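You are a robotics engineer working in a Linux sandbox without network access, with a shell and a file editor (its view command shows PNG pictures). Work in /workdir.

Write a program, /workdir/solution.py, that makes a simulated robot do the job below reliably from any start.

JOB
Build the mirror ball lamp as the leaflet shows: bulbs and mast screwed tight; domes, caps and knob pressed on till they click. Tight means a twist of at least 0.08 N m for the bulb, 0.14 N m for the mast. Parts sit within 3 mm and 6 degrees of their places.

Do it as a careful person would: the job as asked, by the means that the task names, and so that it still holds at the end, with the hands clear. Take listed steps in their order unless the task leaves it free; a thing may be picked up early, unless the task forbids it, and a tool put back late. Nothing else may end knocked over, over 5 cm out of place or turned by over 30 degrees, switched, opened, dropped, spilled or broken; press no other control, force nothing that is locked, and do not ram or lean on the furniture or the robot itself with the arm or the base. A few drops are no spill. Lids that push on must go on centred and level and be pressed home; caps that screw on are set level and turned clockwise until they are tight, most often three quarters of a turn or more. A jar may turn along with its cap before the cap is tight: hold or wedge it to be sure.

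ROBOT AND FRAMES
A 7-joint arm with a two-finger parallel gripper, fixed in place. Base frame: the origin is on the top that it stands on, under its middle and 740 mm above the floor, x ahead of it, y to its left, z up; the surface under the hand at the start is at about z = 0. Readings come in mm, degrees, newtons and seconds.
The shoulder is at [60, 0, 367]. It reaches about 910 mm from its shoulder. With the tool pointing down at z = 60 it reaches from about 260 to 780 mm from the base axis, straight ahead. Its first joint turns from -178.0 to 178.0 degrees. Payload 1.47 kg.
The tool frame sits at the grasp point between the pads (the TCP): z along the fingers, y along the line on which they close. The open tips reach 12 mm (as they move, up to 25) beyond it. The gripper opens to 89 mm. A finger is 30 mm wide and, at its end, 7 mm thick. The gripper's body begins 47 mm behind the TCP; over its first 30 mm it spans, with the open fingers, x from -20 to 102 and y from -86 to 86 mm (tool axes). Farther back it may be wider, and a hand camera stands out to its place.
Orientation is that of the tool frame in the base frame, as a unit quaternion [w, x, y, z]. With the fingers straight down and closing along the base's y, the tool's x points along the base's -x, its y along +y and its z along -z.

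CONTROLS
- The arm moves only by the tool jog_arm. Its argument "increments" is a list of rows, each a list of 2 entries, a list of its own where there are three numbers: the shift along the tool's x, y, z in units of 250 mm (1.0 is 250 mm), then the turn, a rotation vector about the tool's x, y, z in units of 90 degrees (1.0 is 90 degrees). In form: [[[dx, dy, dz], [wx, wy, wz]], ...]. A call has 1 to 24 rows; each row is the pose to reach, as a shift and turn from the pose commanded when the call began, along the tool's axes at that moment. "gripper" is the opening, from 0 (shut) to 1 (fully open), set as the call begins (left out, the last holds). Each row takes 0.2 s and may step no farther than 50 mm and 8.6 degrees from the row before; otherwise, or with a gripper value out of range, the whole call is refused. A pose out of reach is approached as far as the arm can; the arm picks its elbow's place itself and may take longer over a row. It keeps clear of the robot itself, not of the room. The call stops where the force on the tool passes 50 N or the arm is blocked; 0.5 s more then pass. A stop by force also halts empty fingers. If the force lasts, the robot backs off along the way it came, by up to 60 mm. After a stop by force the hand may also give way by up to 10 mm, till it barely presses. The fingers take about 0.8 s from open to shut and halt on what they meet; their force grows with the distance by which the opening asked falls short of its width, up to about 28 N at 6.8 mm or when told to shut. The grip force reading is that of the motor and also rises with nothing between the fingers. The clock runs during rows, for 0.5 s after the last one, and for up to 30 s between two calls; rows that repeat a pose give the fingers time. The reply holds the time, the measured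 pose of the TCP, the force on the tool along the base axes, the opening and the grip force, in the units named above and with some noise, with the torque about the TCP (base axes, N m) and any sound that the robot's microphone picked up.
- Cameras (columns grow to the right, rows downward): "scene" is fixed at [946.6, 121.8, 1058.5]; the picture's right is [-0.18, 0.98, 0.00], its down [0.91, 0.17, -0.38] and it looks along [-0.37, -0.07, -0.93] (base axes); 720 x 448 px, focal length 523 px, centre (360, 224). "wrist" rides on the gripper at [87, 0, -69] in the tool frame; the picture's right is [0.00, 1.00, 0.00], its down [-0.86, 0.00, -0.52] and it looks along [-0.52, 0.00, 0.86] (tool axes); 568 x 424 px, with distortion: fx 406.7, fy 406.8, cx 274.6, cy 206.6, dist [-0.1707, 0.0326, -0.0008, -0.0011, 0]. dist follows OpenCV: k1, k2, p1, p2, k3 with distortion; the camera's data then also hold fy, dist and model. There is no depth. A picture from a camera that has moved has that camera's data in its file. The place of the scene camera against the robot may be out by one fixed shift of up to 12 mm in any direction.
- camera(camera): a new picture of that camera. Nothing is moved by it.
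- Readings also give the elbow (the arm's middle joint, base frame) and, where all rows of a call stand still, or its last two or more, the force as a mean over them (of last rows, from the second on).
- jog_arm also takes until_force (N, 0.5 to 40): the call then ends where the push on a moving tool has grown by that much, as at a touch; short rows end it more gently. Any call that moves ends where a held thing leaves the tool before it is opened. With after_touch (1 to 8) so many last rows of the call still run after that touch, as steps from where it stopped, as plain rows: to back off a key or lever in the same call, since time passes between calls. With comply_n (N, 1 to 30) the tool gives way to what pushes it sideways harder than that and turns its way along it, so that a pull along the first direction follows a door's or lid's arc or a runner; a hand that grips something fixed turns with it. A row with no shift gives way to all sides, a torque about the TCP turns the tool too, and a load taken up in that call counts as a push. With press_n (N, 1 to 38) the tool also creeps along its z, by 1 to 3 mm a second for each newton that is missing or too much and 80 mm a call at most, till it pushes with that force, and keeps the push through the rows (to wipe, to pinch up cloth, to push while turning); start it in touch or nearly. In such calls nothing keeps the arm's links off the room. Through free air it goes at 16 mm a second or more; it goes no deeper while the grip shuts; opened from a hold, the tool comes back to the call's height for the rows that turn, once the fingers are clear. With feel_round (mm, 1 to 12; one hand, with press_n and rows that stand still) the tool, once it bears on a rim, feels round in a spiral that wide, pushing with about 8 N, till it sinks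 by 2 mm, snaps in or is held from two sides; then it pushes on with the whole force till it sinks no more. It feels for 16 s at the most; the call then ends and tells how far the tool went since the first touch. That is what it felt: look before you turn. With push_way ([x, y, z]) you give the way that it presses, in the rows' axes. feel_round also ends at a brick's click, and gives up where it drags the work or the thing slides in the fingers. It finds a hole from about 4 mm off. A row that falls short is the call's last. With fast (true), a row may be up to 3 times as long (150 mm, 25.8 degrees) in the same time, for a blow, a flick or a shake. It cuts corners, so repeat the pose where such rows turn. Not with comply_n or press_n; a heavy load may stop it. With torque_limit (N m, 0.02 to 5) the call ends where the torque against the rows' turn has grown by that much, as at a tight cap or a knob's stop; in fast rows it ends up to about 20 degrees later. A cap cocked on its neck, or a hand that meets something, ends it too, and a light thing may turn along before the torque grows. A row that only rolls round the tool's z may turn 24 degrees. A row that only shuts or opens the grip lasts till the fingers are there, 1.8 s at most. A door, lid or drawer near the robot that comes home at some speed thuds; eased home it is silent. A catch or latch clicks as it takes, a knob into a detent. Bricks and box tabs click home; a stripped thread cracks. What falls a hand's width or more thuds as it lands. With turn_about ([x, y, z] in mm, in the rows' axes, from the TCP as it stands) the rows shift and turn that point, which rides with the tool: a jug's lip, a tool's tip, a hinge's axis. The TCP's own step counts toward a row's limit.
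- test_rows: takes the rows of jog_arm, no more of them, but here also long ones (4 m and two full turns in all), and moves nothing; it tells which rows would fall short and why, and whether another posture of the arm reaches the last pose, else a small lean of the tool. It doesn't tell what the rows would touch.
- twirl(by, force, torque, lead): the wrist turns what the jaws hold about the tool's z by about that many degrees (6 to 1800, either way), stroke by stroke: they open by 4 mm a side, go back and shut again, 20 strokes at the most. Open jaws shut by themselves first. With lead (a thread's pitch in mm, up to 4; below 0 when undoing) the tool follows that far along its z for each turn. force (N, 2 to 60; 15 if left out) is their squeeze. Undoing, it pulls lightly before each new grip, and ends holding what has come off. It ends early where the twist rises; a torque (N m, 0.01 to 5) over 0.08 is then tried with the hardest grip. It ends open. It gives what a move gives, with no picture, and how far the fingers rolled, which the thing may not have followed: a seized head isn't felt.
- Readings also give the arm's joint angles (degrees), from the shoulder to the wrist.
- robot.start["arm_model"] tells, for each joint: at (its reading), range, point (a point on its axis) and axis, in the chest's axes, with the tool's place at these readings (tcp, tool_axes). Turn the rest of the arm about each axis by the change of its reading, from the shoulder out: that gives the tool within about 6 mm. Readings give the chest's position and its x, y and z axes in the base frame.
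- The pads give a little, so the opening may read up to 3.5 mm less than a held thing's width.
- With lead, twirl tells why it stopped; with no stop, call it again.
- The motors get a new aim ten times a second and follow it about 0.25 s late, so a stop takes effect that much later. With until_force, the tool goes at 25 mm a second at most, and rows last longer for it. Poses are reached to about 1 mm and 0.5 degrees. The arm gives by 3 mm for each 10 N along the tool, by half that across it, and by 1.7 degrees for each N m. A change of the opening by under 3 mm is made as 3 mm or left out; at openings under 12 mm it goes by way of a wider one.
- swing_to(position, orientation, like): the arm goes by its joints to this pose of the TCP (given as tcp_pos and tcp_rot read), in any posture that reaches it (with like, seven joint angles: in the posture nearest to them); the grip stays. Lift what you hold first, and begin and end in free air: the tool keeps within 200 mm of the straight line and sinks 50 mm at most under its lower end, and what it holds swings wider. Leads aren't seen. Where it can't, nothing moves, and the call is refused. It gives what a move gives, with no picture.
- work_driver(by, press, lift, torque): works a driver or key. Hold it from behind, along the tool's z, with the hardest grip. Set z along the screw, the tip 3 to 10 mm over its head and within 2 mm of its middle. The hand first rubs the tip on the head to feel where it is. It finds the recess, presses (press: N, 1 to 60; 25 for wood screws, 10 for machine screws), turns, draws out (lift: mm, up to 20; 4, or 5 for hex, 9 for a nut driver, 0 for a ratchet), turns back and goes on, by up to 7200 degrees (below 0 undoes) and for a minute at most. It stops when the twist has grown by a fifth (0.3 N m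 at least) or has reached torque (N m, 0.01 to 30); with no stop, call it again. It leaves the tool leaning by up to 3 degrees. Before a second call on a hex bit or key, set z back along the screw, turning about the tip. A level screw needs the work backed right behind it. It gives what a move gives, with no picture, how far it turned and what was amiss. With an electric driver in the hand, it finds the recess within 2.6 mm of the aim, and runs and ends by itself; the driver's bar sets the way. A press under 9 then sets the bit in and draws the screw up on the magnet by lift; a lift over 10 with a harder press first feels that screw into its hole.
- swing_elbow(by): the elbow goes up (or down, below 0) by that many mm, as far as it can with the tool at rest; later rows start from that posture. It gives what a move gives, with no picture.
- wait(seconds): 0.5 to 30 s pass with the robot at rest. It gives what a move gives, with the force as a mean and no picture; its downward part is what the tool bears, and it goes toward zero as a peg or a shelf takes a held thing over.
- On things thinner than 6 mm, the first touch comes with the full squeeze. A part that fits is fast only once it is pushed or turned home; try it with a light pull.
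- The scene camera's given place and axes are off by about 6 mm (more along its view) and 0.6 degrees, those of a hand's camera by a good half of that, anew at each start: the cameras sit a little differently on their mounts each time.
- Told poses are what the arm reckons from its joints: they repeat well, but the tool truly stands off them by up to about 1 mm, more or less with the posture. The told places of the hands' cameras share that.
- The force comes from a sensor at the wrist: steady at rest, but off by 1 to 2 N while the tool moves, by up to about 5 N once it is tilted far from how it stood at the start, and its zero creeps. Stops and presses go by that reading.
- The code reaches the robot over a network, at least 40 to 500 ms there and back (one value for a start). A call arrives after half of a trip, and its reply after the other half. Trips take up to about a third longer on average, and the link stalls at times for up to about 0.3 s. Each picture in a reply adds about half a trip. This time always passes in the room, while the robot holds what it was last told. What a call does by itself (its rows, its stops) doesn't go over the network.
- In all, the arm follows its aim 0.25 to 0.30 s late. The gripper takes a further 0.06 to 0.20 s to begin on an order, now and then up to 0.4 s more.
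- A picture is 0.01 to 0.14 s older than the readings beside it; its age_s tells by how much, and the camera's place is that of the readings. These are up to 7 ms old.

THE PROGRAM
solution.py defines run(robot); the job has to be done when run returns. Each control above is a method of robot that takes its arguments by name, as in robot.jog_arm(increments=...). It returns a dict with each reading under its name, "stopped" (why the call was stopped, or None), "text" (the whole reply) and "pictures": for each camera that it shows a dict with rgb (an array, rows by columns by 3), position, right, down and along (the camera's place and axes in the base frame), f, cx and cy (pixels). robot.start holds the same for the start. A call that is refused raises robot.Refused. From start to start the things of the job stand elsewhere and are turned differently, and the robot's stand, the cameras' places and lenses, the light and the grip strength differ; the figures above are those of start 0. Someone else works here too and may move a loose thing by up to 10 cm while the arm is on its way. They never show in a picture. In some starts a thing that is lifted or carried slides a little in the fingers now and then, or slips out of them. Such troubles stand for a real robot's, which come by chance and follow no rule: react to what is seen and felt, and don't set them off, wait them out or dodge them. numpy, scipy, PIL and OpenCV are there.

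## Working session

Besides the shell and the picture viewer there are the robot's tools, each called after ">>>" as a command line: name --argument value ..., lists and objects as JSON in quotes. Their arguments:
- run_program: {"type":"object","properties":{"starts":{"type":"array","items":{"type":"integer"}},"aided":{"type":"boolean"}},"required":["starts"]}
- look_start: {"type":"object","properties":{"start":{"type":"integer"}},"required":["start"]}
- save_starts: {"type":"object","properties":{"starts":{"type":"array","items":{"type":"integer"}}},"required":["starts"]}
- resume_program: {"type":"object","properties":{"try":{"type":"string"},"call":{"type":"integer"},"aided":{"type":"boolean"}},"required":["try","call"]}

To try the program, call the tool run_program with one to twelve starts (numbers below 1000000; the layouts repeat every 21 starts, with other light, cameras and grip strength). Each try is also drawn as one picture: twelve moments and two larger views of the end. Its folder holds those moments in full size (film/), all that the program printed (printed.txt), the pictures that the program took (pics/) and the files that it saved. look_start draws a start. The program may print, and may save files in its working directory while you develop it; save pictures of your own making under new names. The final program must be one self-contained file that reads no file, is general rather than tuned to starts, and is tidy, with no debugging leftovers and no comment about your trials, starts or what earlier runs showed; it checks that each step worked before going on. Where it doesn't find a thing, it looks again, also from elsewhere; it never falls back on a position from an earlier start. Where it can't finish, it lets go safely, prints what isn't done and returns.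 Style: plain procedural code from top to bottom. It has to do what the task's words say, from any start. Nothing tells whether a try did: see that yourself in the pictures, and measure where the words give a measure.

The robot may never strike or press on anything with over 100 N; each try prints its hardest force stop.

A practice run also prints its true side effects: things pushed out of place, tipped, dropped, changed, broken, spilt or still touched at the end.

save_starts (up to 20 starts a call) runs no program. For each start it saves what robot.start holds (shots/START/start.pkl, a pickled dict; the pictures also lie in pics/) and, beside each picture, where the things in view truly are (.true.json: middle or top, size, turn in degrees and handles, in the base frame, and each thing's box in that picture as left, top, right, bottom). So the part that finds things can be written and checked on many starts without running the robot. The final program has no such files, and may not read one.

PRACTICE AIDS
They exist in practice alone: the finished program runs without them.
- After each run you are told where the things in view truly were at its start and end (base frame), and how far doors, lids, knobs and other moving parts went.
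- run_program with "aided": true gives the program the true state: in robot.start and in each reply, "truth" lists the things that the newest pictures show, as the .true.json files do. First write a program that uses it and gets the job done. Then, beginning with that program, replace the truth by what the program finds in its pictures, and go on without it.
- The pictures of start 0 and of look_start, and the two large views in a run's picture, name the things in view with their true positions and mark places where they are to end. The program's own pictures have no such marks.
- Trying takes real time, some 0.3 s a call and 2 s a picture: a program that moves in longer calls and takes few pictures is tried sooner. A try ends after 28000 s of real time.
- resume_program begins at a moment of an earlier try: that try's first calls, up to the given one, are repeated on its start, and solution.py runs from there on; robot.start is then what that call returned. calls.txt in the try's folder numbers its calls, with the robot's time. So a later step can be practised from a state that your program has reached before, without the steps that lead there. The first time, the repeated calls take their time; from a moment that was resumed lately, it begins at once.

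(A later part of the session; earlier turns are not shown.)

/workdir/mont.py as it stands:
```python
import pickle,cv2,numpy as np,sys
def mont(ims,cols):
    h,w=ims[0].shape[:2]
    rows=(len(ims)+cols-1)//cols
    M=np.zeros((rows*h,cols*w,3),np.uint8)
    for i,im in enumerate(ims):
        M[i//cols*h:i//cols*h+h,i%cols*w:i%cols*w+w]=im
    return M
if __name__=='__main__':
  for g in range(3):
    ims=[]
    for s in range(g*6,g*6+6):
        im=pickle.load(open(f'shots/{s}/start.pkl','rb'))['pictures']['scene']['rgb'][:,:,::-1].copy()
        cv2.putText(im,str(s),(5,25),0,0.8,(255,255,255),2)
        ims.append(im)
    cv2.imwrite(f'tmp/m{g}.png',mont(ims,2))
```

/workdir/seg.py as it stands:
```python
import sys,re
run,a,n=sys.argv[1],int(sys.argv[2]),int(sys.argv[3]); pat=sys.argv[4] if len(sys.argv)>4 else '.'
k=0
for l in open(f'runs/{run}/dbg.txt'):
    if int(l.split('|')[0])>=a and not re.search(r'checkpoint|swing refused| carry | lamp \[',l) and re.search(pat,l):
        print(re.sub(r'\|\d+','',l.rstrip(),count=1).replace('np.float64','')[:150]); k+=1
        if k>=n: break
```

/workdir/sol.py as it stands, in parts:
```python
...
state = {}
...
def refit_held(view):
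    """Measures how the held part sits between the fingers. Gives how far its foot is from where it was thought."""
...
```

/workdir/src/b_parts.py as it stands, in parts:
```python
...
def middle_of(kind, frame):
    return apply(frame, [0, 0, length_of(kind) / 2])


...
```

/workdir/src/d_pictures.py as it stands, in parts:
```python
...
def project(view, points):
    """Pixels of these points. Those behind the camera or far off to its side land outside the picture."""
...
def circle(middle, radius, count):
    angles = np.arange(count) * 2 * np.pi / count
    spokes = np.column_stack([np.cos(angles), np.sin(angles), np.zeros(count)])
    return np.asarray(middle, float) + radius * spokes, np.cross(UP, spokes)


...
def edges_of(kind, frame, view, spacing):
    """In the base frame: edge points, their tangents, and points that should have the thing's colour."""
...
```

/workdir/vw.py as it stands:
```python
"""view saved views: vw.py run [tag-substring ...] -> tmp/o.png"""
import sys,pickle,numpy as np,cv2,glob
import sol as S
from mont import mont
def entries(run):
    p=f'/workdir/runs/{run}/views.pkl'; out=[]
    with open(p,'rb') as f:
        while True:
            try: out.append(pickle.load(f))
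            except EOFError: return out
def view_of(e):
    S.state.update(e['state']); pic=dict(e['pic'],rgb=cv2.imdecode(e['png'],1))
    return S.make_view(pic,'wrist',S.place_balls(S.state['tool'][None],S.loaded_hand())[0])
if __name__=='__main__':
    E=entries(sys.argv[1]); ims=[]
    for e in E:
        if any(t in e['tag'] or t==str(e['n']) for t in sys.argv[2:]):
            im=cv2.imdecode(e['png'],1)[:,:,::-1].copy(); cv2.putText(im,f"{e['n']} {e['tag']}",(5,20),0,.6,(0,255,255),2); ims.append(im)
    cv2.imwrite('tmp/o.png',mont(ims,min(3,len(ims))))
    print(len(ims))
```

>>> run_program --starts '[147,148,152,155,156,160,161,162,165,167]'

```text
start 147: the program ran to its end; ended at 1667 s after 757 calls; force stops 0; side effects: none; picture: runs/041_start147/film.png
truly, at the start (base frame, mm): lamp base middle [518.0, 152.0, 33.0], turned 48.0 degrees; reflector middle [420.0, -124.0, 8.0], turned 40.0 degrees; reflector middle [485.0, -183.0, 8.0], turned -52.0 degrees; reflector middle [348.0, 199.0, 8.0], turned 41.0 degrees; reflector middle [338.0, -225.0, 8.0], turned -22.0 degrees; fuse middle [679.0, 96.0, 21.0], turned 45.0 degrees; collar middle [701.0, 190.0, 7.0], turned 160.0 degrees; mirror ball middle [683.0, 315.0, 45.0], turned 44.0 degrees; bulb middle [605.0, -78.0, 13.0], turned 2.0 degrees; red dome middle [425.0, 295.0, 25.0], turned 68.0 degrees; yellow dome middle [548.0, 495.0, 25.0], turned -127.0 degrees; bulb middle [700.0, 18.0, 13.0], turned -50.0 degrees; green dome middle [385.0, -2.0, 25.0], turned -13.0 degrees; bulb middle [559.0, -121.0, 13.0], turned -57.0 degrees; blue dome middle [264.0, -165.0, 25.0], turned 68.0 degrees; fuse cap middle [850.0, 269.0, 14.0], turned -22.0 degrees
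truly, at the end (base frame, mm): lamp base middle [517.0, 152.0, 33.0], turned 48.0 degrees; mirror ball middle [517.0, 152.0, 150.0], turned -12.0 degrees; red dome middle [512.0, 63.0, 78.0], turned -57.0 degrees; yellow dome middle [604.0, 168.0, 78.0], turned -70.0 degrees; green dome middle [522.0, 241.0, 78.0], turned -163.0 degrees; blue dome middle [429.0, 136.0, 78.0], turned -87.0 degrees; fuse cap middle [466.0, 197.0, 62.0], turned 101.0 degrees; speed knob middle [568.0, 107.0, 53.0], turned -46.0 degrees; mast middle [517.0, 152.0, 128.0], turned -45.0 degrees; tip cap middle [517.0, 152.0, 205.0], turned 128.0 degrees; bulb rack middle [595.0, 14.0, 9.0], turned 45.0 degrees; leaflet middle [277.0, 376.0, 133.0], turned 44.0 degrees
bulb: the bulb lies otherwise than it seemed
bulb: the bulb does not go on
The lamp is built.

start 148: the program ran to its end; ended at 1879 s after 915 calls; force stops 0; side effects: none; picture: runs/041_start148/film.png
truly, at the start (base frame, mm): lamp base middle [495.0, 141.0, 33.0], turned 45.0 degrees; reflector middle [456.0, -49.0, 8.0], turned -56.0 degrees; reflector middle [423.0, -232.0, 8.0], turned -168.0 degrees; reflector middle [279.0, -179.0, 8.0], turned 39.0 degrees; reflector middle [399.0, -120.0, 8.0], turned 15.0 degrees; fuse middle [700.0, 99.0, 21.0], turned 45.0 degrees; collar middle [664.0, 250.0, 7.0], turned -150.0 degrees; mirror ball middle [688.0, 491.0, 45.0], turned -78.0 degrees; bulb middle [592.0, -70.0, 13.0], turned -24.0 degrees; red dome middle [320.0, 94.0, 38.0], turned 48.0 degrees; bulb middle [687.0, 170.0, 13.0], turned -4.0 degrees; yellow dome middle [801.0, 225.0, 25.0], turned 9.0 degrees; bulb middle [496.0, -175.0, 13.0], turned -27.0 degrees;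 green dome middle [301.0, -93.0, 38.0], turned 25.0 degrees; bulb middle [593.0, 258.0, 13.0], turned 27.0 degrees; blue dome middle [381.0, 13.0, 25.0], turned -106.0 degrees
truly, at the end (base frame, mm): lamp base middle [495.0, 138.0, 33.0], turned 44.0 degrees; mirror ball middle [495.0, 139.0, 150.0], turned 127.0 degrees; red dome middle [483.0, 50.0, 78.0], turned 18.0 degrees; yellow dome middle [584.0, 147.0, 78.0], turned -53.0 degrees; green dome middle [507.0, 226.0, 78.0], turned 100.0 degrees; blue dome middle [407.0, 129.0, 78.0], turned 86.0 degrees; fuse cap middle [448.0, 187.0, 62.0], turned 74.0 degrees; speed knob middle [542.0, 89.0, 53.0], turned 90.0 degrees; tip cap middle [495.0, 138.0, 205.0], turned -106.0 degrees; bulb rack middle [618.0, 17.0, 9.0], turned 45.0 degrees
bulb: the bulb does not go on
bulb: the bulb does not go on
bulb: the bulb does not go on
The lamp is built.

start 152: the program ran to its end; ended at 2927 s after 1448 calls; force stops 0; side effects: mb tip on the floor; picture: runs/041_start152/film.png
truly, at the start (base frame, mm): lamp base middle [460.0, 177.0, 33.0], turned 45.0 degrees; reflector middle [416.0, -124.0, 8.0], turned 109.0 degrees; reflector middle [261.0, -23.0, 8.0], turned 139.0 degrees; reflector middle [332.0, -44.0, 8.0], turned 54.0 degrees; fuse middle [680.0, 116.0, 21.0], turned 45.0 degrees; collar middle [609.0, 462.0, 7.0], turned 53.0 degrees; mirror ball middle [772.0, 381.0, 45.0], turned 57.0 degrees; red dome middle [250.0, 139.0, 38.0], turned 29.0 degrees; bulb middle [455.0, -19.0, 13.0], turned -32.0 degrees; yellow dome middle [561.0, 368.0, 25.0], turned -148.0 degrees; bulb middle [699.0, 203.0, 13.0], turned 116.0 degrees; green dome middle [335.0, 54.0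, 25.0], turned -136.0 degrees; bulb middle [635.0, 295.0, 13.0], turned 35.0 degrees; blue dome middle [335.0, -240.0, 25.0], turned 44.0 degrees; fuse cap middle [824.0, 234.0, 14.0], turned -87.0 degrees; speed knob middle [797.0, 190.0, 10.0], turned -25.0 degrees
truly, at the end (base frame, mm): lamp base middle [459.0, 176.0, 33.0], turned 45.0 degrees; mirror ball middle [459.0, 176.0, 150.0], turned 143.0 degrees; red dome middle [449.0, 88.0, 78.0], turned -47.0 degrees; yellow dome middle [548.0, 187.0, 78.0], turned -73.0 degrees; green dome middle [470.0, 265.0, 78.0], turned 134.0 degrees; blue dome middle [371.0, 166.0, 78.0], turned 104.0 degrees; fuse cap middle [411.0, 224.0, 62.0], turned -178.0 degrees; speed knob middle [507.0, 128.0, 53.0], turned 66.0 degrees; mast middle [459.0, 176.0, 128.0], turned -43.0 degrees; leaflet middle [283.0, 411.0, 133.0], turned 44.0 degrees
bulb: the fingers met something on their way to the part
collar: the fingers did not close on the collar
top cap: there is no way to set the top cap down
the top cap does not sit between the fingers as it should
top cap: the top cap is not to be seen
top cap: the top cap is not to be seen
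top cap: the top cap is not to be seen
top cap: the top cap is not to be seen
top cap: the top cap is not to be seen
top cap: the top cap is not to be seen
top cap: the top cap is not to be seen
top cap: the top cap is not to be seen
top cap: the top cap is not to be seen
top cap: the top cap is not to be seen
top cap: the top cap is not to be seen
top cap: the top cap is not to be seen
top cap: the top cap is not to be seen
top cap: the top cap is not to be seen
top cap: the top cap is not to be seen
top cap: the top cap is not to be seen
top cap: the top cap is not to be seen
top cap: the top cap is not to be seen
top cap: the top cap is not to be seen
Not done: top cap

start 155: the program ran to its end; ended at 1465 s after 696 calls; force stops 0; side effects: none; picture: runs/041_start155/film.png
truly, at the start (base frame, mm): lamp base middle [495.0, 141.0, 33.0], turned 45.0 degrees; reflector middle [447.0, -124.0, 8.0], turned -137.0 degrees; reflector middle [324.0, -95.0, 8.0], turned -48.0 degrees; reflector middle [376.0, -161.0, 8.0], turned -179.0 degrees; reflector middle [299.0, 100.0, 8.0], turned -71.0 degrees; collar middle [716.0, 368.0, 7.0], turned 24.0 degrees; mirror ball middle [813.0, 333.0, 45.0], turned 69.0 degrees; bulb middle [714.0, 36.0, 13.0], turned -89.0 degrees; red dome middle [350.0, 231.0, 25.0], turned 43.0 degrees; bulb middle [336.0, -230.0, 13.0], turned 113.0 degrees; yellow dome middle [627.0, 459.0, 25.0], turned -180.0 degrees; bulb middle [621.0, -41.0, 13.0], turned 156.0 degrees; green dome middle [245.0, -50.0, 38.0], turned 29.0 degrees; bulb middle [671.0, 304.0, 13.0], turned 32.0 degrees; blue dome middle [390.0, -46.0, 25.0], turned -63.0 degrees; fuse cap middle [737.0, 186.0, 14.0], turned 96.0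 degrees
truly, at the end (base frame, mm): lamp base middle [495.0, 141.0, 33.0], turned 45.0 degrees; mirror ball middle [494.0, 142.0, 150.0], turned 99.0 degrees; red dome middle [484.0, 53.0, 78.0], turned -61.0 degrees; yellow dome middle [583.0, 152.0, 78.0], turned -76.0 degrees; green dome middle [505.0, 230.0, 78.0], turned 44.0 degrees; blue dome middle [406.0, 131.0, 78.0], turned 76.0 degrees; fuse cap middle [446.0, 189.0, 62.0], turned 110.0 degrees; speed knob middle [543.0, 93.0, 53.0], turned -75.0 degrees; mast middle [495.0, 141.0, 128.0], turned -44.0 degrees; tip cap middle [495.0, 141.0, 205.0], turned 33.0 degrees; leaflet middle [325.0, 419.0, 133.0], turned 44.0 degrees; bulb rack middle [619.0, 36.0, 9.0], turned 42.0 degrees
ball: the fingers did not close on the ball
The lamp is built.

start 156: the program ran to its end; ended at 3179 s after 1669 calls; force stops 0; side effects: mb ball on the floor; picture: runs/041_start156/film.png
truly, at the start (base frame, mm): lamp base middle [460.0, 106.0, 33.0], turned 45.0 degrees; reflector middle [442.0, -227.0, 8.0], turned -85.0 degrees; reflector middle [384.0, -278.0, 8.0], turned -62.0 degrees; reflector middle [190.0, -194.0, 8.0], turned 35.0 degrees; reflector middle [245.0, 76.0, 8.0], turned -174.0 degrees; fuse middle [676.0, 121.0, 21.0], turned 49.0 degrees; collar middle [806.0, 205.0, 7.0], turned 67.0 degrees; mirror ball middle [646.0, 443.0, 45.0], turned 43.0 degrees; bulb middle [335.0, -241.0, 13.0], turned 134.0 degrees; red dome middle [286.0, -4.0, 25.0], turned -58.0 degrees; bulb middle [701.0, 18.0, 13.0], turned 111.0 degrees; yellow dome middle [494.0, 302.0, 25.0], turned 178.0 degrees; bulb middle [755.0, 152.0, 13.0], turned 152.0 degrees; green dome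 middle [258.0, -130.0, 25.0], turned 47.0 degrees; bulb middle [496.0, -174.0, 13.0], turned -21.0 degrees; blue dome middle [407.0, -141.0, 25.0], turned 136.0 degrees
truly, at the end (base frame, mm): lamp base middle [459.0, 105.0, 33.0], turned 45.0 degrees; collar middle [459.0, 105.0, 99.0], turned -116.0 degrees; mirror ball middle [1095.0, -626.0, -705.0], turned 105.0 degrees; red dome middle [448.0, 17.0, 78.0], turned -16.0 degrees; yellow dome middle [548.0, 115.0, 78.0], turned -58.0 degrees; green dome middle [470.0, 193.0, 78.0], turned -58.0 degrees; blue dome middle [371.0, 95.0, 78.0], turned 61.0 degrees; fuse cap middle [411.0, 153.0, 62.0], turned 141.0 degrees; speed knob middle [507.0, 57.0, 53.0], turned -137.0 degrees; mast middle [459.0, 105.0, 128.0], turned -54.0 degrees; tip cap middle [80.0, -321.0, 9.0], turned 169.0 degrees; leaflet middle [282.0, 368.0, 133.0], turned 51.0 degrees; bulb rack middle [600.0, 32.0, 9.0], turned 49.0 degrees
green dome: the green dome can't be brought over its place
the green dome does not sit between the fingers as it should
ball: the ball slipped out of the fingers
ball: the ball is not to be seen
ball: the ball is not to be seen
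ball: the ball is not to be seen
ball: the ball is not to be seen
ball: the ball is not to be seen
ball: the ball is not to be seen
ball: the ball is not to be seen
ball: the ball is not to be seen
ball: the ball is not to be seen
ball: the ball is not to be seen
ball: the ball is not to be seen
ball: the ball is not to be seen
ball: the ball is not to be seen
ball: the ball is not to be seen
ball: the ball is not to be seen
ball: the ball is not to be seen
ball: the ball is not to be seen
ball: the ball is not to be seen
ball: the ball is not to be seen
Not done: ball, top cap

start 160: the program ran to its end; ended at 1829 s after 860 calls; force stops 0; side effects: none; picture: runs/041_start160/film.png
truly, at the start (base frame, mm): lamp base middle [424.0, 141.0, 33.0], turned 45.0 degrees; reflector middle [286.0, -245.0, 8.0], turned -49.0 degrees; reflector middle [326.0, 12.0, 8.0], turned -83.0 degrees; reflector middle [577.0, -41.0, 8.0], turned -51.0 degrees; reflector middle [391.0, -93.0, 8.0], turned -157.0 degrees; fuse middle [629.0, 99.0, 21.0], turned 45.0 degrees; collar middle [744.0, 289.0, 7.0], turned 100.0 degrees; mirror ball middle [730.0, 177.0, 45.0], turned -56.0 degrees; bulb middle [479.0, 26.0, 13.0], turned 158.0 degrees; red dome middle [246.0, 66.0, 25.0], turned -157.0 degrees; bulb middle [571.0, 114.0, 13.0], turned 111.0 degrees; yellow dome middle [613.0, 298.0, 25.0], turned 160.0 degrees; bulb middle [529.0, 69.0, 13.0], turned 112.0 degrees; green dome middle [435.0, -169.0, 25.0], turned -154.0 degrees; bulb middle [566.0, 229.0, 13.0], turned 15.0 degrees; blue dome middle [197.0, -227.0, 25.0], turned 25.0 degrees
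truly, at the end (base frame, mm): lamp base middle [424.0, 141.0, 33.0], turned 44.0 degrees; mirror ball middle [423.0, 141.0, 150.0], turned -119.0 degrees; red dome middle [412.0, 53.0, 78.0], turned -25.0 degrees; yellow dome middle [512.0, 151.0, 78.0], turned -46.0 degrees; green dome middle [435.0, 229.0, 78.0], turned 90.0 degrees; blue dome middle [335.0, 132.0, 78.0], turned 105.0 degrees; fuse cap middle [376.0, 190.0, 62.0], turned 77.0 degrees; speed knob middle [471.0, 93.0, 53.0], turned -73.0 degrees; tip cap middle [424.0, 141.0, 205.0], turned -91.0 degrees; leaflet middle [252.0, 334.0, 133.0], turned 60.0 degrees; bulb rack middle [546.0, 16.0, 9.0], turned 45.0 degrees
bulb: the bulb is not where it was
bulb: the fingers met something on their way to the part
bulb: the fingers met something on their way to the part
bulb: the fingers met something on their way to the part
bulb: the fingers met something on their way to the part
bulb: the fingers met something on their way to the part
bulb: the bulb is not where it was
blue dome: the blue dome is not where it was
red dome: the fingers met something on their way to the part
The lamp is built.

start 161: the program ran to its end; ended at 1651 s after 828 calls; force stops 0; side effects: none; picture: runs/041_start161/film.png
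truly, at the start (base frame, mm): lamp base middle [468.0, 204.0, 33.0], turned 135.0 degrees; reflector middle [410.0, 33.0, 8.0], turned -149.0 degrees; reflector middle [350.0, -21.0, 8.0], turned 26.0 degrees; reflector middle [387.0, -182.0, 8.0], turned -93.0 degrees; reflector middle [324.0, -110.0, 8.0], turned -49.0 degrees; fuse middle [671.0, 138.0, 21.0], turned 46.0 degrees; collar middle [809.0, 291.0, 7.0], turned -27.0 degrees; mirror ball middle [798.0, 413.0, 45.0], turned -55.0 degrees; bulb middle [208.0, -131.0, 13.0], turned 46.0 degrees; red dome middle [423.0, -70.0, 25.0], turned -152.0 degrees; bulb middle [247.0, -216.0, 13.0], turned -118.0 degrees; yellow dome middle [688.0, 234.0, 25.0], turned -57.0 degrees; bulb middle [480.0, -141.0, 13.0], turned -36.0 degrees; green dome middle [234.0, -43.0, 38.0], turned 11.0 degrees; bulb middle [723.0, 99.0, 13.0], turned 152.0 degrees; blue dome middle [305.0, 132.0, 25.0], turned -143.0 degrees
truly, at the end (base frame, mm): lamp base middle [469.0, 204.0, 33.0], turned 135.0 degrees; mirror ball middle [469.0, 204.0, 150.0], turned 52.0 degrees; red dome middle [557.0, 194.0, 78.0], turned -54.0 degrees; yellow dome middle [458.0, 293.0, 78.0], turned 76.0 degrees; green dome middle [380.0, 214.0, 78.0], turned 131.0 degrees; blue dome middle [480.0, 116.0, 78.0], turned -44.0 degrees; fuse cap middle [421.0, 156.0, 62.0], turned -75.0 degrees; speed knob middle [517.0, 253.0, 53.0], turned -41.0 degrees; tip cap middle [469.0, 204.0, 205.0], turned 140.0 degrees; leaflet middle [211.0, 398.0, 133.0], turned 37.0 degrees
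reflector: the fingers did not close on the reflector
bulb: the bulb does not go on
ball: the ball slipped out of the fingers
The lamp is built.

start 162: the program ran to its end; ended at 1436 s after 673 calls; force stops 0; side effects: none; picture: runs/041_start162/film.png
truly, at the start (base frame, mm): lamp base middle [424.0, 141.0, 33.0], turned 45.0 degrees; reflector middle [303.0, 33.0, 8.0], turned -105.0 degrees; reflector middle [341.0, -209.0, 8.0], turned -171.0 degrees; reflector middle [378.0, -45.0, 8.0], turned -35.0 degrees; reflector middle [386.0, -153.0, 8.0], turned -58.0 degrees; fuse middle [669.0, 189.0, 21.0], turned 47.0 degrees; collar middle [514.0, 465.0, 7.0], turned 45.0 degrees; mirror ball middle [638.0, 524.0, 45.0], turned -137.0 degrees; bulb middle [272.0, 149.0, 13.0], turned -31.0 degrees; red dome middle [192.0, 48.0, 38.0], turned 58.0 degrees; bulb middle [332.0, 252.0, 13.0], turned 93.0 degrees; yellow dome middle [528.0, 313.0, 25.0], turned -149.0 degrees; bulb middle [610.0, 1.0, 13.0], turned 16.0 degrees; green dome middle [239.0, -44.0, 25.0], turned -12.0 degrees; bulb middle [744.0, 148.0, 13.0], turned -45.0 degrees; blue dome middle [215.0, -236.0, 25.0], turned 179.0 degrees
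truly, at the end (base frame, mm): lamp base middle [424.0, 141.0, 33.0], turned 45.0 degrees; mirror ball middle [424.0, 141.0, 150.0], turned -107.0 degrees; red dome middle [413.0, 53.0, 78.0], turned 42.0 degrees; yellow dome middle [513.0, 151.0, 78.0], turned -76.0 degrees; green dome middle [435.0, 230.0, 78.0], turned 89.0 degrees; blue dome middle [336.0, 131.0, 78.0], turned 90.0 degrees; fuse cap middle [377.0, 190.0, 62.0], turned 117.0 degrees; speed knob middle [472.0, 93.0, 53.0], turned 99.0 degrees; mast middle [424.0, 141.0, 128.0], turned -28.0 degrees; tip cap middle [424.0, 141.0, 205.0], turned 104.0 degrees; leaflet middle [249.0, 348.0, 133.0], turned 53.0 degrees; bulb rack middle [589.0, 103.0, 9.0], turned 47.0 degrees
The lamp is built.

start 165: the program ran to its end; ended at 1558 s after 831 calls; force stops 0; side effects: none; picture: runs/041_start165/film.png
truly, at the start (base frame, mm): lamp base middle [495.0, 212.0, 33.0], turned 45.0 degrees; reflector middle [368.0, -207.0, 8.0], turned -158.0 degrees; reflector middle [318.0, -57.0, 8.0], turned 112.0 degrees; reflector middle [338.0, 78.0, 8.0], turned 39.0 degrees; reflector middle [359.0, -121.0, 8.0], turned 42.0 degrees; fuse middle [700.0, 170.0, 21.0], turned 45.0 degrees; collar middle [679.0, 313.0, 7.0], turned 104.0 degrees; mirror ball middle [682.0, 433.0, 45.0], turned -26.0 degrees; bulb middle [380.0, 308.0, 13.0], turned -124.0 degrees; red dome middle [277.0, 133.0, 38.0], turned 17.0 degrees; bulb middle [764.0, 290.0, 13.0], turned -49.0 degrees; yellow dome middle [619.0, 524.0, 25.0], turned -97.0 degrees; bulb middle [634.0, 41.0, 13.0], turned 124.0 degrees; green dome middle [464.0, -71.0, 25.0], turned 146.0 degrees; bulb middle [459.0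, 33.0, 13.0], turned 130.0 degrees; fuse cap middle [558.0, 378.0, 14.0], turned 72.0 degrees
truly, at the end (base frame, mm): lamp base middle [495.0, 213.0, 33.0], turned 45.0 degrees; mirror ball middle [495.0, 213.0, 150.0], turned 35.0 degrees; red dome middle [484.0, 124.0, 78.0], turned -57.0 degrees; yellow dome middle [583.0, 223.0, 78.0], turned 14.0 degrees; green dome middle [505.0, 301.0, 78.0], turned 89.0 degrees; blue dome middle [406.0, 202.0, 78.0], turned 107.0 degrees; fuse cap middle [447.0, 261.0, 62.0], turned 42.0 degrees; speed knob middle [543.0, 165.0, 53.0], turned -109.0 degrees; tip cap middle [495.0, 213.0, 205.0], turned 26.0 degrees; leaflet middle [258.0, 404.0, 133.0], turned 48.0 degrees; bulb rack middle [618.0, 87.0, 9.0], turned 45.0 degrees
bulb: the bulb is not where it was
bulb: the bulb is not seen in its place
The lamp is built.

start 167: the program ran to its end; ended at 1475 s after 746 calls; force stops 0; side effects: none; picture: runs/041_start167/film.png
truly, at the start (base frame, mm): lamp base middle [500.0, -150.0, 33.0], turned 0.0 degrees; reflector middle [551.0, -397.0, 8.0], turned -153.0 degrees; reflector middle [96.0, -174.0, 8.0], turned 178.0 degrees; reflector middle [491.0, -8.0, 8.0], turned 144.0 degrees; reflector middle [206.0, -196.0, 8.0], turned 176.0 degrees; fuse middle [615.0, -325.0, 21.0], turned 0.0 degrees; collar middle [719.0, -342.0, 7.0], turned -38.0 degrees; mirror ball middle [708.0, -148.0, 45.0], turned 95.0 degrees; bulb middle [353.0, -372.0, 13.0], turned -80.0 degrees; red dome middle [322.0, -29.0, 38.0], turned 5.0 degrees; bulb middle [424.0, -396.0, 13.0], turned -50.0 degrees; yellow dome middle [870.0, -146.0, 25.0], turned 86.0 degrees; bulb middle [711.0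, -244.0, 13.0], turned 39.0 degrees; green dome middle [255.0, -304.0, 25.0], turned -24.0 degrees; bulb middle [561.0, -1.0, 13.0], turned -103.0 degrees; blue dome middle [296.0, -131.0, 25.0], turned 66.0 degrees
truly, at the end (base frame, mm): lamp base middle [499.0, -150.0, 33.0], turned 0.0 degrees; collar middle [499.0, -150.0, 99.0], turned -91.0 degrees; mirror ball middle [498.0, -150.0, 150.0], turned 124.0 degrees; red dome middle [429.0, -205.0, 78.0], turned -70.0 degrees; yellow dome middle [569.0, -205.0, 78.0], turned -91.0 degrees; green dome middle [569.0, -95.0, 78.0], turned 149.0 degrees; blue dome middle [429.0, -95.0, 78.0], turned 30.0 degrees; fuse cap middle [499.0, -82.0, 62.0], turned 136.0 degrees; speed knob middle [499.0, -218.0, 53.0], turned 64.0 degrees; mast middle [499.0, -150.0, 128.0], turned -102.0 degrees; tip cap middle [499.0, -150.0, 205.0], turned 89.0 degrees; leaflet middle [403.0, 140.0, 133.0], turned -2.0 degrees; bulb rack middle [498.0, -325.0, 9.0], turned 0.0 degrees
yellow dome: the yellow dome is not where it was
The lamp is built.
```

```bash
cd /workdir; n=$(grep -m1 "TROUBLE there is no way to set the top cap" runs/041_start152/dbg.txt | cut -d'|' -f1); python3 seg.py 041_start152 $((n-32)) 36 | cut -c1-150; n=$(grep -m1 "TROUBLE the ball slipped" runs/041_start156/dbg.txt | cut -d'|' -f1); echo; grep -A14 "===== ball" runs/041_start156/dbg.txt | head -14 | cut -c1-170; n=$(grep -m1 "TROUBLE the green dome" runs/041_start156/dbg.txt | cut -d'|' -f1); echo;  python3 seg.py 041_start156 $((n-28)) 18 | cut -c1-150
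```

```text
660 refit ball [-0.4,1.0,0.0] turn 0.02 score 0.58 of 0.69 err -
667 grip ball 19.1 expected 20.0 F [0.0,-0.4,2.4]
671 held ball foot [-0.25,-0.91,-0.62] turn 0.35 [0.86,0.75,0.58,0.49,0.56,0.71,0.2,0.17] err -
678    . z 207.0 F [0.9,0.5,1.2] T [0.02,-0.04,-0.01] w 18.5 {'stopped': 'row 6: touch'}
678 down [-0.8,-0.8,104.3] [1.1,0.4,1.9]
681 seated ball [-0.02,0.55,0.78] [0.69,0.95,1.0] err -
681 ===== top cap c3.0/sl-0/tilt0/o18 756.2
684 refit top cap [-1.3,-1.2,-0.0] turn 0.01 score 0.97 of 0.75 err -
688 grip top cap 15.6 expected 16.0 F [0.0,0.0,1.0]
689 TROUBLE there is no way to set the top cap down
692 held top cap foot [-0.0,0.01,0.01] turn 0.0 [0.12,0.0,0.0,0.0,-0.02,-0.02,-0.06,-0.06] err -
695    . z 25.1 F [-0.3,0.1,1.3] T [-0.02,-0.02,-0.02] w 2.4 {'stopped': 'row 16: touch'}
695 put top cap [-0.0,-0.2,-1.8] [-0.3,0.2,1.3]
697    . z 104.8 F [0.4,-0.3,0.1] T [0.04,0.04,-0.02] w 16.1 {'heard': 'thud'}
733 TROUBLE the top cap is not to be seen
766 TROUBLE the top cap is not to be seen
805 assign top cap []
805 TROUBLE the top cap is not to be seen
843 assign top cap []
843 assign top cap [0.19] [-52.1,-90.1,11.1] err -
843 TROUBLE the top cap is not to be seen
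886 assign top cap []
886 assign top cap [0.25] [736.2,84.1,11.2] err -
886 assign top cap [0.24] [499.6,-156.3,10.1] err -
886 assign top cap [0.23] [604.5,-51.0,9.1] err -
886 TROUBLE the top cap is not to be seen
923 assign top cap []
923 assign top cap [0.16] [644.8,-7.5,12.3] err -
923 TROUBLE the top cap is not to be seen
966 assign top cap []
966 assign top cap [0.2] [601.5,-54.2,8.8] err -
966 assign top cap [0.17] [548.4,-103.7,11.2] err -
966 TROUBLE the top cap is not to be seen
1003 assign top cap []
1003 assign top cap [0.17] [521.9,-132.3,11.0] err -
1003 assign top cap [0.16] [649.9,-3.5,11.3] err -

778|1567 ===== ball c2.3/sl-0/tilt0/o18 411.8
782|1573 refit ball [1.4,2.3,0.0] turn 0.2 score 0.67 of 0.72 err -
786|1580 grip ball 20.0 expected 20.0 F [-0.4,0.8,-0.2]
787|1582 carry 1.5
789|1585    . z 293.5 F [-0.8,0.5,-0.2] T [-0.09,-0.13,0.01] w 0.0 {'stopped': 'the held thing left the tool','heard': 'thud'}
790|1587    . z 290.8 F [0.3,0.5,0.0] T [-0.07,0.04,0.0] w 0.0 {'stopped': 'the held thing left the tool','heard': 'thud,thud'}
790|1587 TROUBLE the ball slipped out of the fingers
790|1587 checkpoint trouble
794|1591 assign ball [0.21] [429.3,-333.0,42.0] err -
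794|1591 assign ball [0.16] [638.7,-127.0,41.8] err -
794|1591 assign ball [0.16] [492.7,-269.6,42.0] err -
796|1595 lamp [-0.28,0.28,0.18] edges 0.97 share 0.22 1
803|1605 assign ball [0.11] [509.4,145.9,85.8] err -
803|1605 assign ball [0.04] [455.9,69.6,85.3] err -

507 refit green dome [0.17,0.18,-0.04] turn 0.24 score 0.81 of 0.63 err -
511 grip green dome 50.4 expected 50.0 F [0.1,0.4,0.0]
534 TROUBLE the green dome can't be brought over its place
537 held green dome foot [0.1,-0.5,-3.2] turn 1.8 [0.35,0.37,0.27,0.31,0.26,0.24,0.23,0.07] err -
539    . z 84.1 F [-1.1,0.4,0.3] T [-0.06,-0.02,-0.03] w 49.7 {'stopped': 'row 5: touch'}
540    . z 84.1 F [-0.8,1.0,0.4] T [-0.1,-0.02,-0.01] w 49.7 {'stopped': 'row 3: touch'}
540 put green dome [0.2,-0.2,49.6] [-0.4,0.9,1.0]
546 assign green dome [0.39] [438.1,-193.2,37.4] err -
550 close green dome 0.41 [438.4,-193.4,37.3] err -
557 assign green dome [0.09] [491.1,159.1,77.7] err -
575 assign green dome [0.41] [438.3,-193.1,37.4] err -
579 close green dome 0.53 [438.2,-193.3,37.3] err -
579 found green dome 0.53 [438.2,-193.3,37.3] err -
579 ===== green dome NONE 478.9
579 rearrange c4.5/sl-120/tilt60/o18 True
583 refit green dome [0.52,0.55,-0.03] turn 0.19 score 0.54 of 0.53 err -
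590 grip green dome 50.4 expected 50.0 F [-0.9,0.3,-0.2]
595 held green dome foot [-0.63,0.0,0.1] turn 0.12 [1.0,0.9,0.6,0.3,0.5,0.4,0.2,0.1] err -
```

```bash
cd /workdir; for s in 147 148 161; do for n in $(grep "TROUBLE the bulb does not go on" runs/041_start$s/dbg.txt | cut -d'|' -f1); do echo "## $s $n"; awk -F'|' -v n=$n '$1<=n' runs/041_start$s/dbg.txt | tac | sed '/===== bulb/q' | tac | grep -E "=====|refit|grip|held|down|felt| lamp " | sed 's/|[0-9]*//' | cut -c1-130; done; done
```

```text
## 147 314
288 ===== bulb c5.0/sl70/tilt22/o18 294.6
291 refit bulb [0.48,-0.99,0.11] turn 2.6 score 0.91 of 0.75 err -
297 grip bulb 25.6 expected 25.6 F [0.0,0.4,0.2]
301 lamp [-0.13,0.42,0.29] edges 0.97 share 0.16 1
301 held bulb foot [2.0,-6.7,0.5] turn 9.8 [0.65,0.66,0.67,0.66,0.68,0.63,0.47,0.46] err -
304 lamp [0.1,0.08,-0.15] edges 0.96 share 0.1 1
304 held bulb foot [-0.12,0.18,0.03] turn 0.24 [0.77,0.67,0.65,0.2,0.56,0.64,0.48,0.56] err -
310 down [70.5,-55.4,66.3] [-0.3,-0.1,1.3]
311 down [70.5,-55.7,66.2] [-0.1,0.0,1.7]
312    . z 100.2 F [-0.5,0.3,1.1] T [0.01,0.0,0.01] w 25.6 {'stopped': 'row 8: it sank and bears again,or is held from two sides',
312 felt [67.5,-58.6,57.4] [-0.5,-0.1,1.4]
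313 down [67.4,-58.7,57.4] [-0.6,-0.2,1.0]
## 148 279
251 ===== bulb c5.5/sl70/tilt21/o18 526.5
254 refit bulb [0.73,0.54,0.0] turn 0.83 score 0.89 of 0.75 err -
260 grip bulb 25.9 expected 25.6 F [-0.1,0.1,0.3]
265 lamp [-0.34,0.62,0.25] edges 0.81 share 0.06 1
265 held bulb foot [3.1,-3.9,0.2] turn 7.1 [0.68,0.65,0.68,0.65,0.69,0.6,0.44,0.4] err -
271 down [70.4,55.0,67.3] [-0.2,-0.3,1.0]
272 down [70.5,55.0,67.2] [0.0,-0.2,1.3]
273    . z 101.4 F [0.5,-0.1,1.4] T [0.04,0.01,0.01] w 25.7 {'stopped': 'row 8: it sank and bears again,or is held from two sides'
273 felt [69.4,51.0,58.0] [0.5,-0.1,1.3]
274 down [69.5,51.1,58.1] [0.2,0.0,0.8]
## 148 324
296 ===== bulb c5.5/sl70/tilt21/o18 445.9
299 refit bulb [1.0,0.4,0.0] turn 1.5 score 0.9 of 0.75 err -
305 grip bulb 25.7 expected 25.6 F [0.1,0.0,0.3]
310 lamp [-0.15,-0.72,0.06] edges 0.81 share 0.05 1
310 held bulb foot [3.1,-4.0,0.3] turn 7.3 [0.61,0.61,0.63,0.62,0.67,0.52,0.42,0.36] err -
316 down [69.6,54.9,67.6] [0.1,0.0,1.2]
317 down [69.6,54.7,67.6] [0.0,-0.3,1.4]
318    . z 100.5 F [1.2,-0.4,1.0] T [0.03,0.01,0.0] w 25.7 {'stopped': 'row 8: it sank and bears again,or is held from two sides',
318 felt [69.7,51.4,58.2] [1.3,-0.4,1.0]
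319 down [69.6,51.4,58.2] [0.5,-0.1,0.9]
## 148 368
341 ===== bulb c5.4/sl70/tilt21/o18 446.6
344 refit bulb [1.6,0.6,0.0] turn 1.1 score 0.88 of 0.75 err -
351 grip bulb 25.7 expected 25.6 F [0.0,-0.1,0.3]
356 lamp [0.3,-1.3,0.2] edges 0.94 share 0.05 1
356 held bulb foot [3.4,-4.4,0.2] turn 7.5 [0.62,0.56,0.63,0.61,0.65,0.53,0.39,0.28] err -
359 down [69.9,55.9,67.6] [-0.2,0.1,1.2]
360 down [69.8,56.0,67.6] [-0.2,0.0,1.5]
361    . z 101.7 F [1.1,0.0,1.0] T [-0.01,0.02,0.05] w 25.7 {'stopped': 'row 8: it sank and bears again,or is held from two sides'
361 felt [70.4,51.0,58.1] [0.9,0.2,0.8]
362 down [70.5,51.0,58.0] [0.4,0.1,0.8]
## 161 293
265 ===== bulb c5.3/sl60/tilt30/o18 246.1
268 refit bulb [1.4,-0.3,0.0] turn 1.9 score 0.9 of 0.75 err -
275 grip bulb 25.2 expected 25.6 F [0.0,-0.1,-0.2]
280 lamp [-0.14,-0.32,-0.01] edges 0.95 share 0.19 1
280 held bulb foot [-2.0,-8.7,0.4] turn 10.2 [0.8,0.74,0.76,0.77,0.72,0.88,0.47,0.65] err -
283 lamp [0.09,-0.15,-0.27] edges 0.96 share 0.26 1
283 held bulb foot [-0.1,-0.03,-0.02] turn 0.24 [0.95,0.78,0.83,0.78,0.75,0.76,0.6,0.55] err -
287 down [69.7,54.7,65.8] [0.0,-0.1,1.6]
288 down [69.8,54.7,65.8] [-0.2,-0.1,1.5]
289    . z 110.1 F [-0.3,-0.2,-0.2] T [-0.07,-0.02,-0.05] w 25.2 {'stopped': 'row 8: it sank and bears again,or is held from two s
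291 felt [65.7,59.0,57.5] [-0.6,-0.2,2.9]
292 down [65.7,59.1,57.5] [-0.3,-0.5,0.8]
```

```bash
cd /workdir; export PYTHONPATH=.:$PYTHONPATH; cat > tmp/t_held.py <<'EOF'
import sys,cv2,numpy as np, sol as S
from vw import entries, view_of
from mont import mont
ims=[]
for a in sys.argv[1:]:
    run,n=a.split(':'); e=min(entries(run),key=lambda e:abs(e['n']-int(n)))
    v=view_of(e); im=cv2.imdecode(e['png'],1)[:,:,::-1].copy(); K=3
    im=cv2.resize(im,None,fx=K,fy=K,interpolation=cv2.INTER_CUBIC)
    kind=S.state['held']['kind']; f0=v['tool']@S.state['in_hand']
    try: S.refit_held(v)
    except S.Trouble as t: print(t)
    f1=v['tool']@S.state['in_hand']
    for f,c in ((f0,(0,255,0)),(f1,(0,0,255))):
        for p in S.project(v,S.edges_of(kind,f,v,1.5)[0]): cv2.circle(im,tuple(np.rint((p+.5)*K-.5).astype(int)),1,c,-1)
    c=((S.project(v,S.middle_of(kind,f0))+.5)*K).astype(int); im=np.pad(im,((250,250),(250,250),(0,0)))
    im=im[c[1]+30:c[1]+470,c[0]+50:c[0]+450].copy(); cv2.putText(im,a[9:],(5,20),0,.6,(0,255,255),2); ims.append(im)
cv2.imwrite('tmp/o.png',mont(ims,3))
EOF
python3 tmp/t_held.py 041_start148:265 041_start161:280 041_start147:301 041_start152:692 041_start156:537 041_start156:515 | cut -c1-150; grep -A22 "^511|" runs/041_start156/dbg.txt | cut -c1-140
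```

```text
0|0 held bulb foot [3.1,-3.9,0.2] turn 7.1 [0.68,0.65,0.68,0.65,0.69,0.6,0.44,0.4] err -
0|0 held bulb foot [-2.0,-8.7,0.4] turn 10.2 [0.8,0.74,0.76,0.77,0.72,0.88,0.47,0.65] err -
0|0 held bulb foot [2.0,-6.7,0.5] turn 9.8 [0.65,0.66,0.67,0.66,0.68,0.63,0.47,0.46] err -
0|0 held top cap foot [-0.0,0.01,0.01] turn 0.0 [0.12,0.0,0.0,0.0,-0.02,-0.02,-0.06,-0.06] err -
the top cap does not sit between the fingers as it should
0|0 held green dome foot [0.1,-0.5,-3.2] turn 1.8 [0.35,0.37,0.27,0.31,0.26,0.24,0.23,0.07] err -
the green dome does not sit between the fingers as it should
0|0 held green dome foot [-0.2,-3.5,0.5] turn 1.3 [0.39,0.62,0.33,0.29,0.35,0.22,0.28,0.2] err -
511|1161 grip green dome 50.4 expected 50.0 F [0.1,0.4,0.0]
512|1162 carry 3.3
516|1169 lamp [-0.27,0.15,0.25] edges 0.54 share 0.29 3
518|1172 lamp [-1.1,0.3,0.5] edges 0.74 share 0.52 3
518|1172 carry 3.0
520|1174 lamp [0.8,-0.18,-0.12] edges 0.51 share 0.3 3
522|1176 lamp [0.61,-0.12,-0.09] edges 0.75 share 0.53 3
522|1176 carry 3.0
524|1178 lamp [0.03,0.07,-0.06] edges 0.51 share 0.29 3
526|1180 lamp [-0.16,0.28,0.06] edges 0.75 share 0.52 3
526|1180 carry 3.0
528|1183 lamp [0.58,-0.12,-0.09] edges 0.53 share 0.3 3
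530|1185 lamp [-0.12,-0.08,-0.2] edges 0.75 share 0.52 3
530|1185 carry 3.0
532|1187 lamp [0.42,-0.0,-0.03] edges 0.51 share 0.3 3
534|1189 lamp [0.23,0.09,0.24] edges 0.74 share 0.52 3
534|1189 TROUBLE the green dome can't be brought over its place
534|1189 checkpoint trouble
534|1189 carry 1.5
537|1194 held green dome foot [0.1,-0.5,-3.2] turn 1.8 [0.35,0.37,0.27,0.31,0.26,0.24,0.23,0.07] err -
539|1197    . z 84.1 F [-1.1,0.4,0.3] T [-0.06,-0.02,-0.03] w 49.7 {'stopped': 'row 5: touch'}
540|1198    . z 84.1 F [-0.8,1.0,0.4] T [-0.1,-0.02,-0.01] w 49.7 {'stopped': 'row 3: touch'}
540|1198 put green dome [0.2,-0.2,49.6] [-0.4,0.9,1.0]
```

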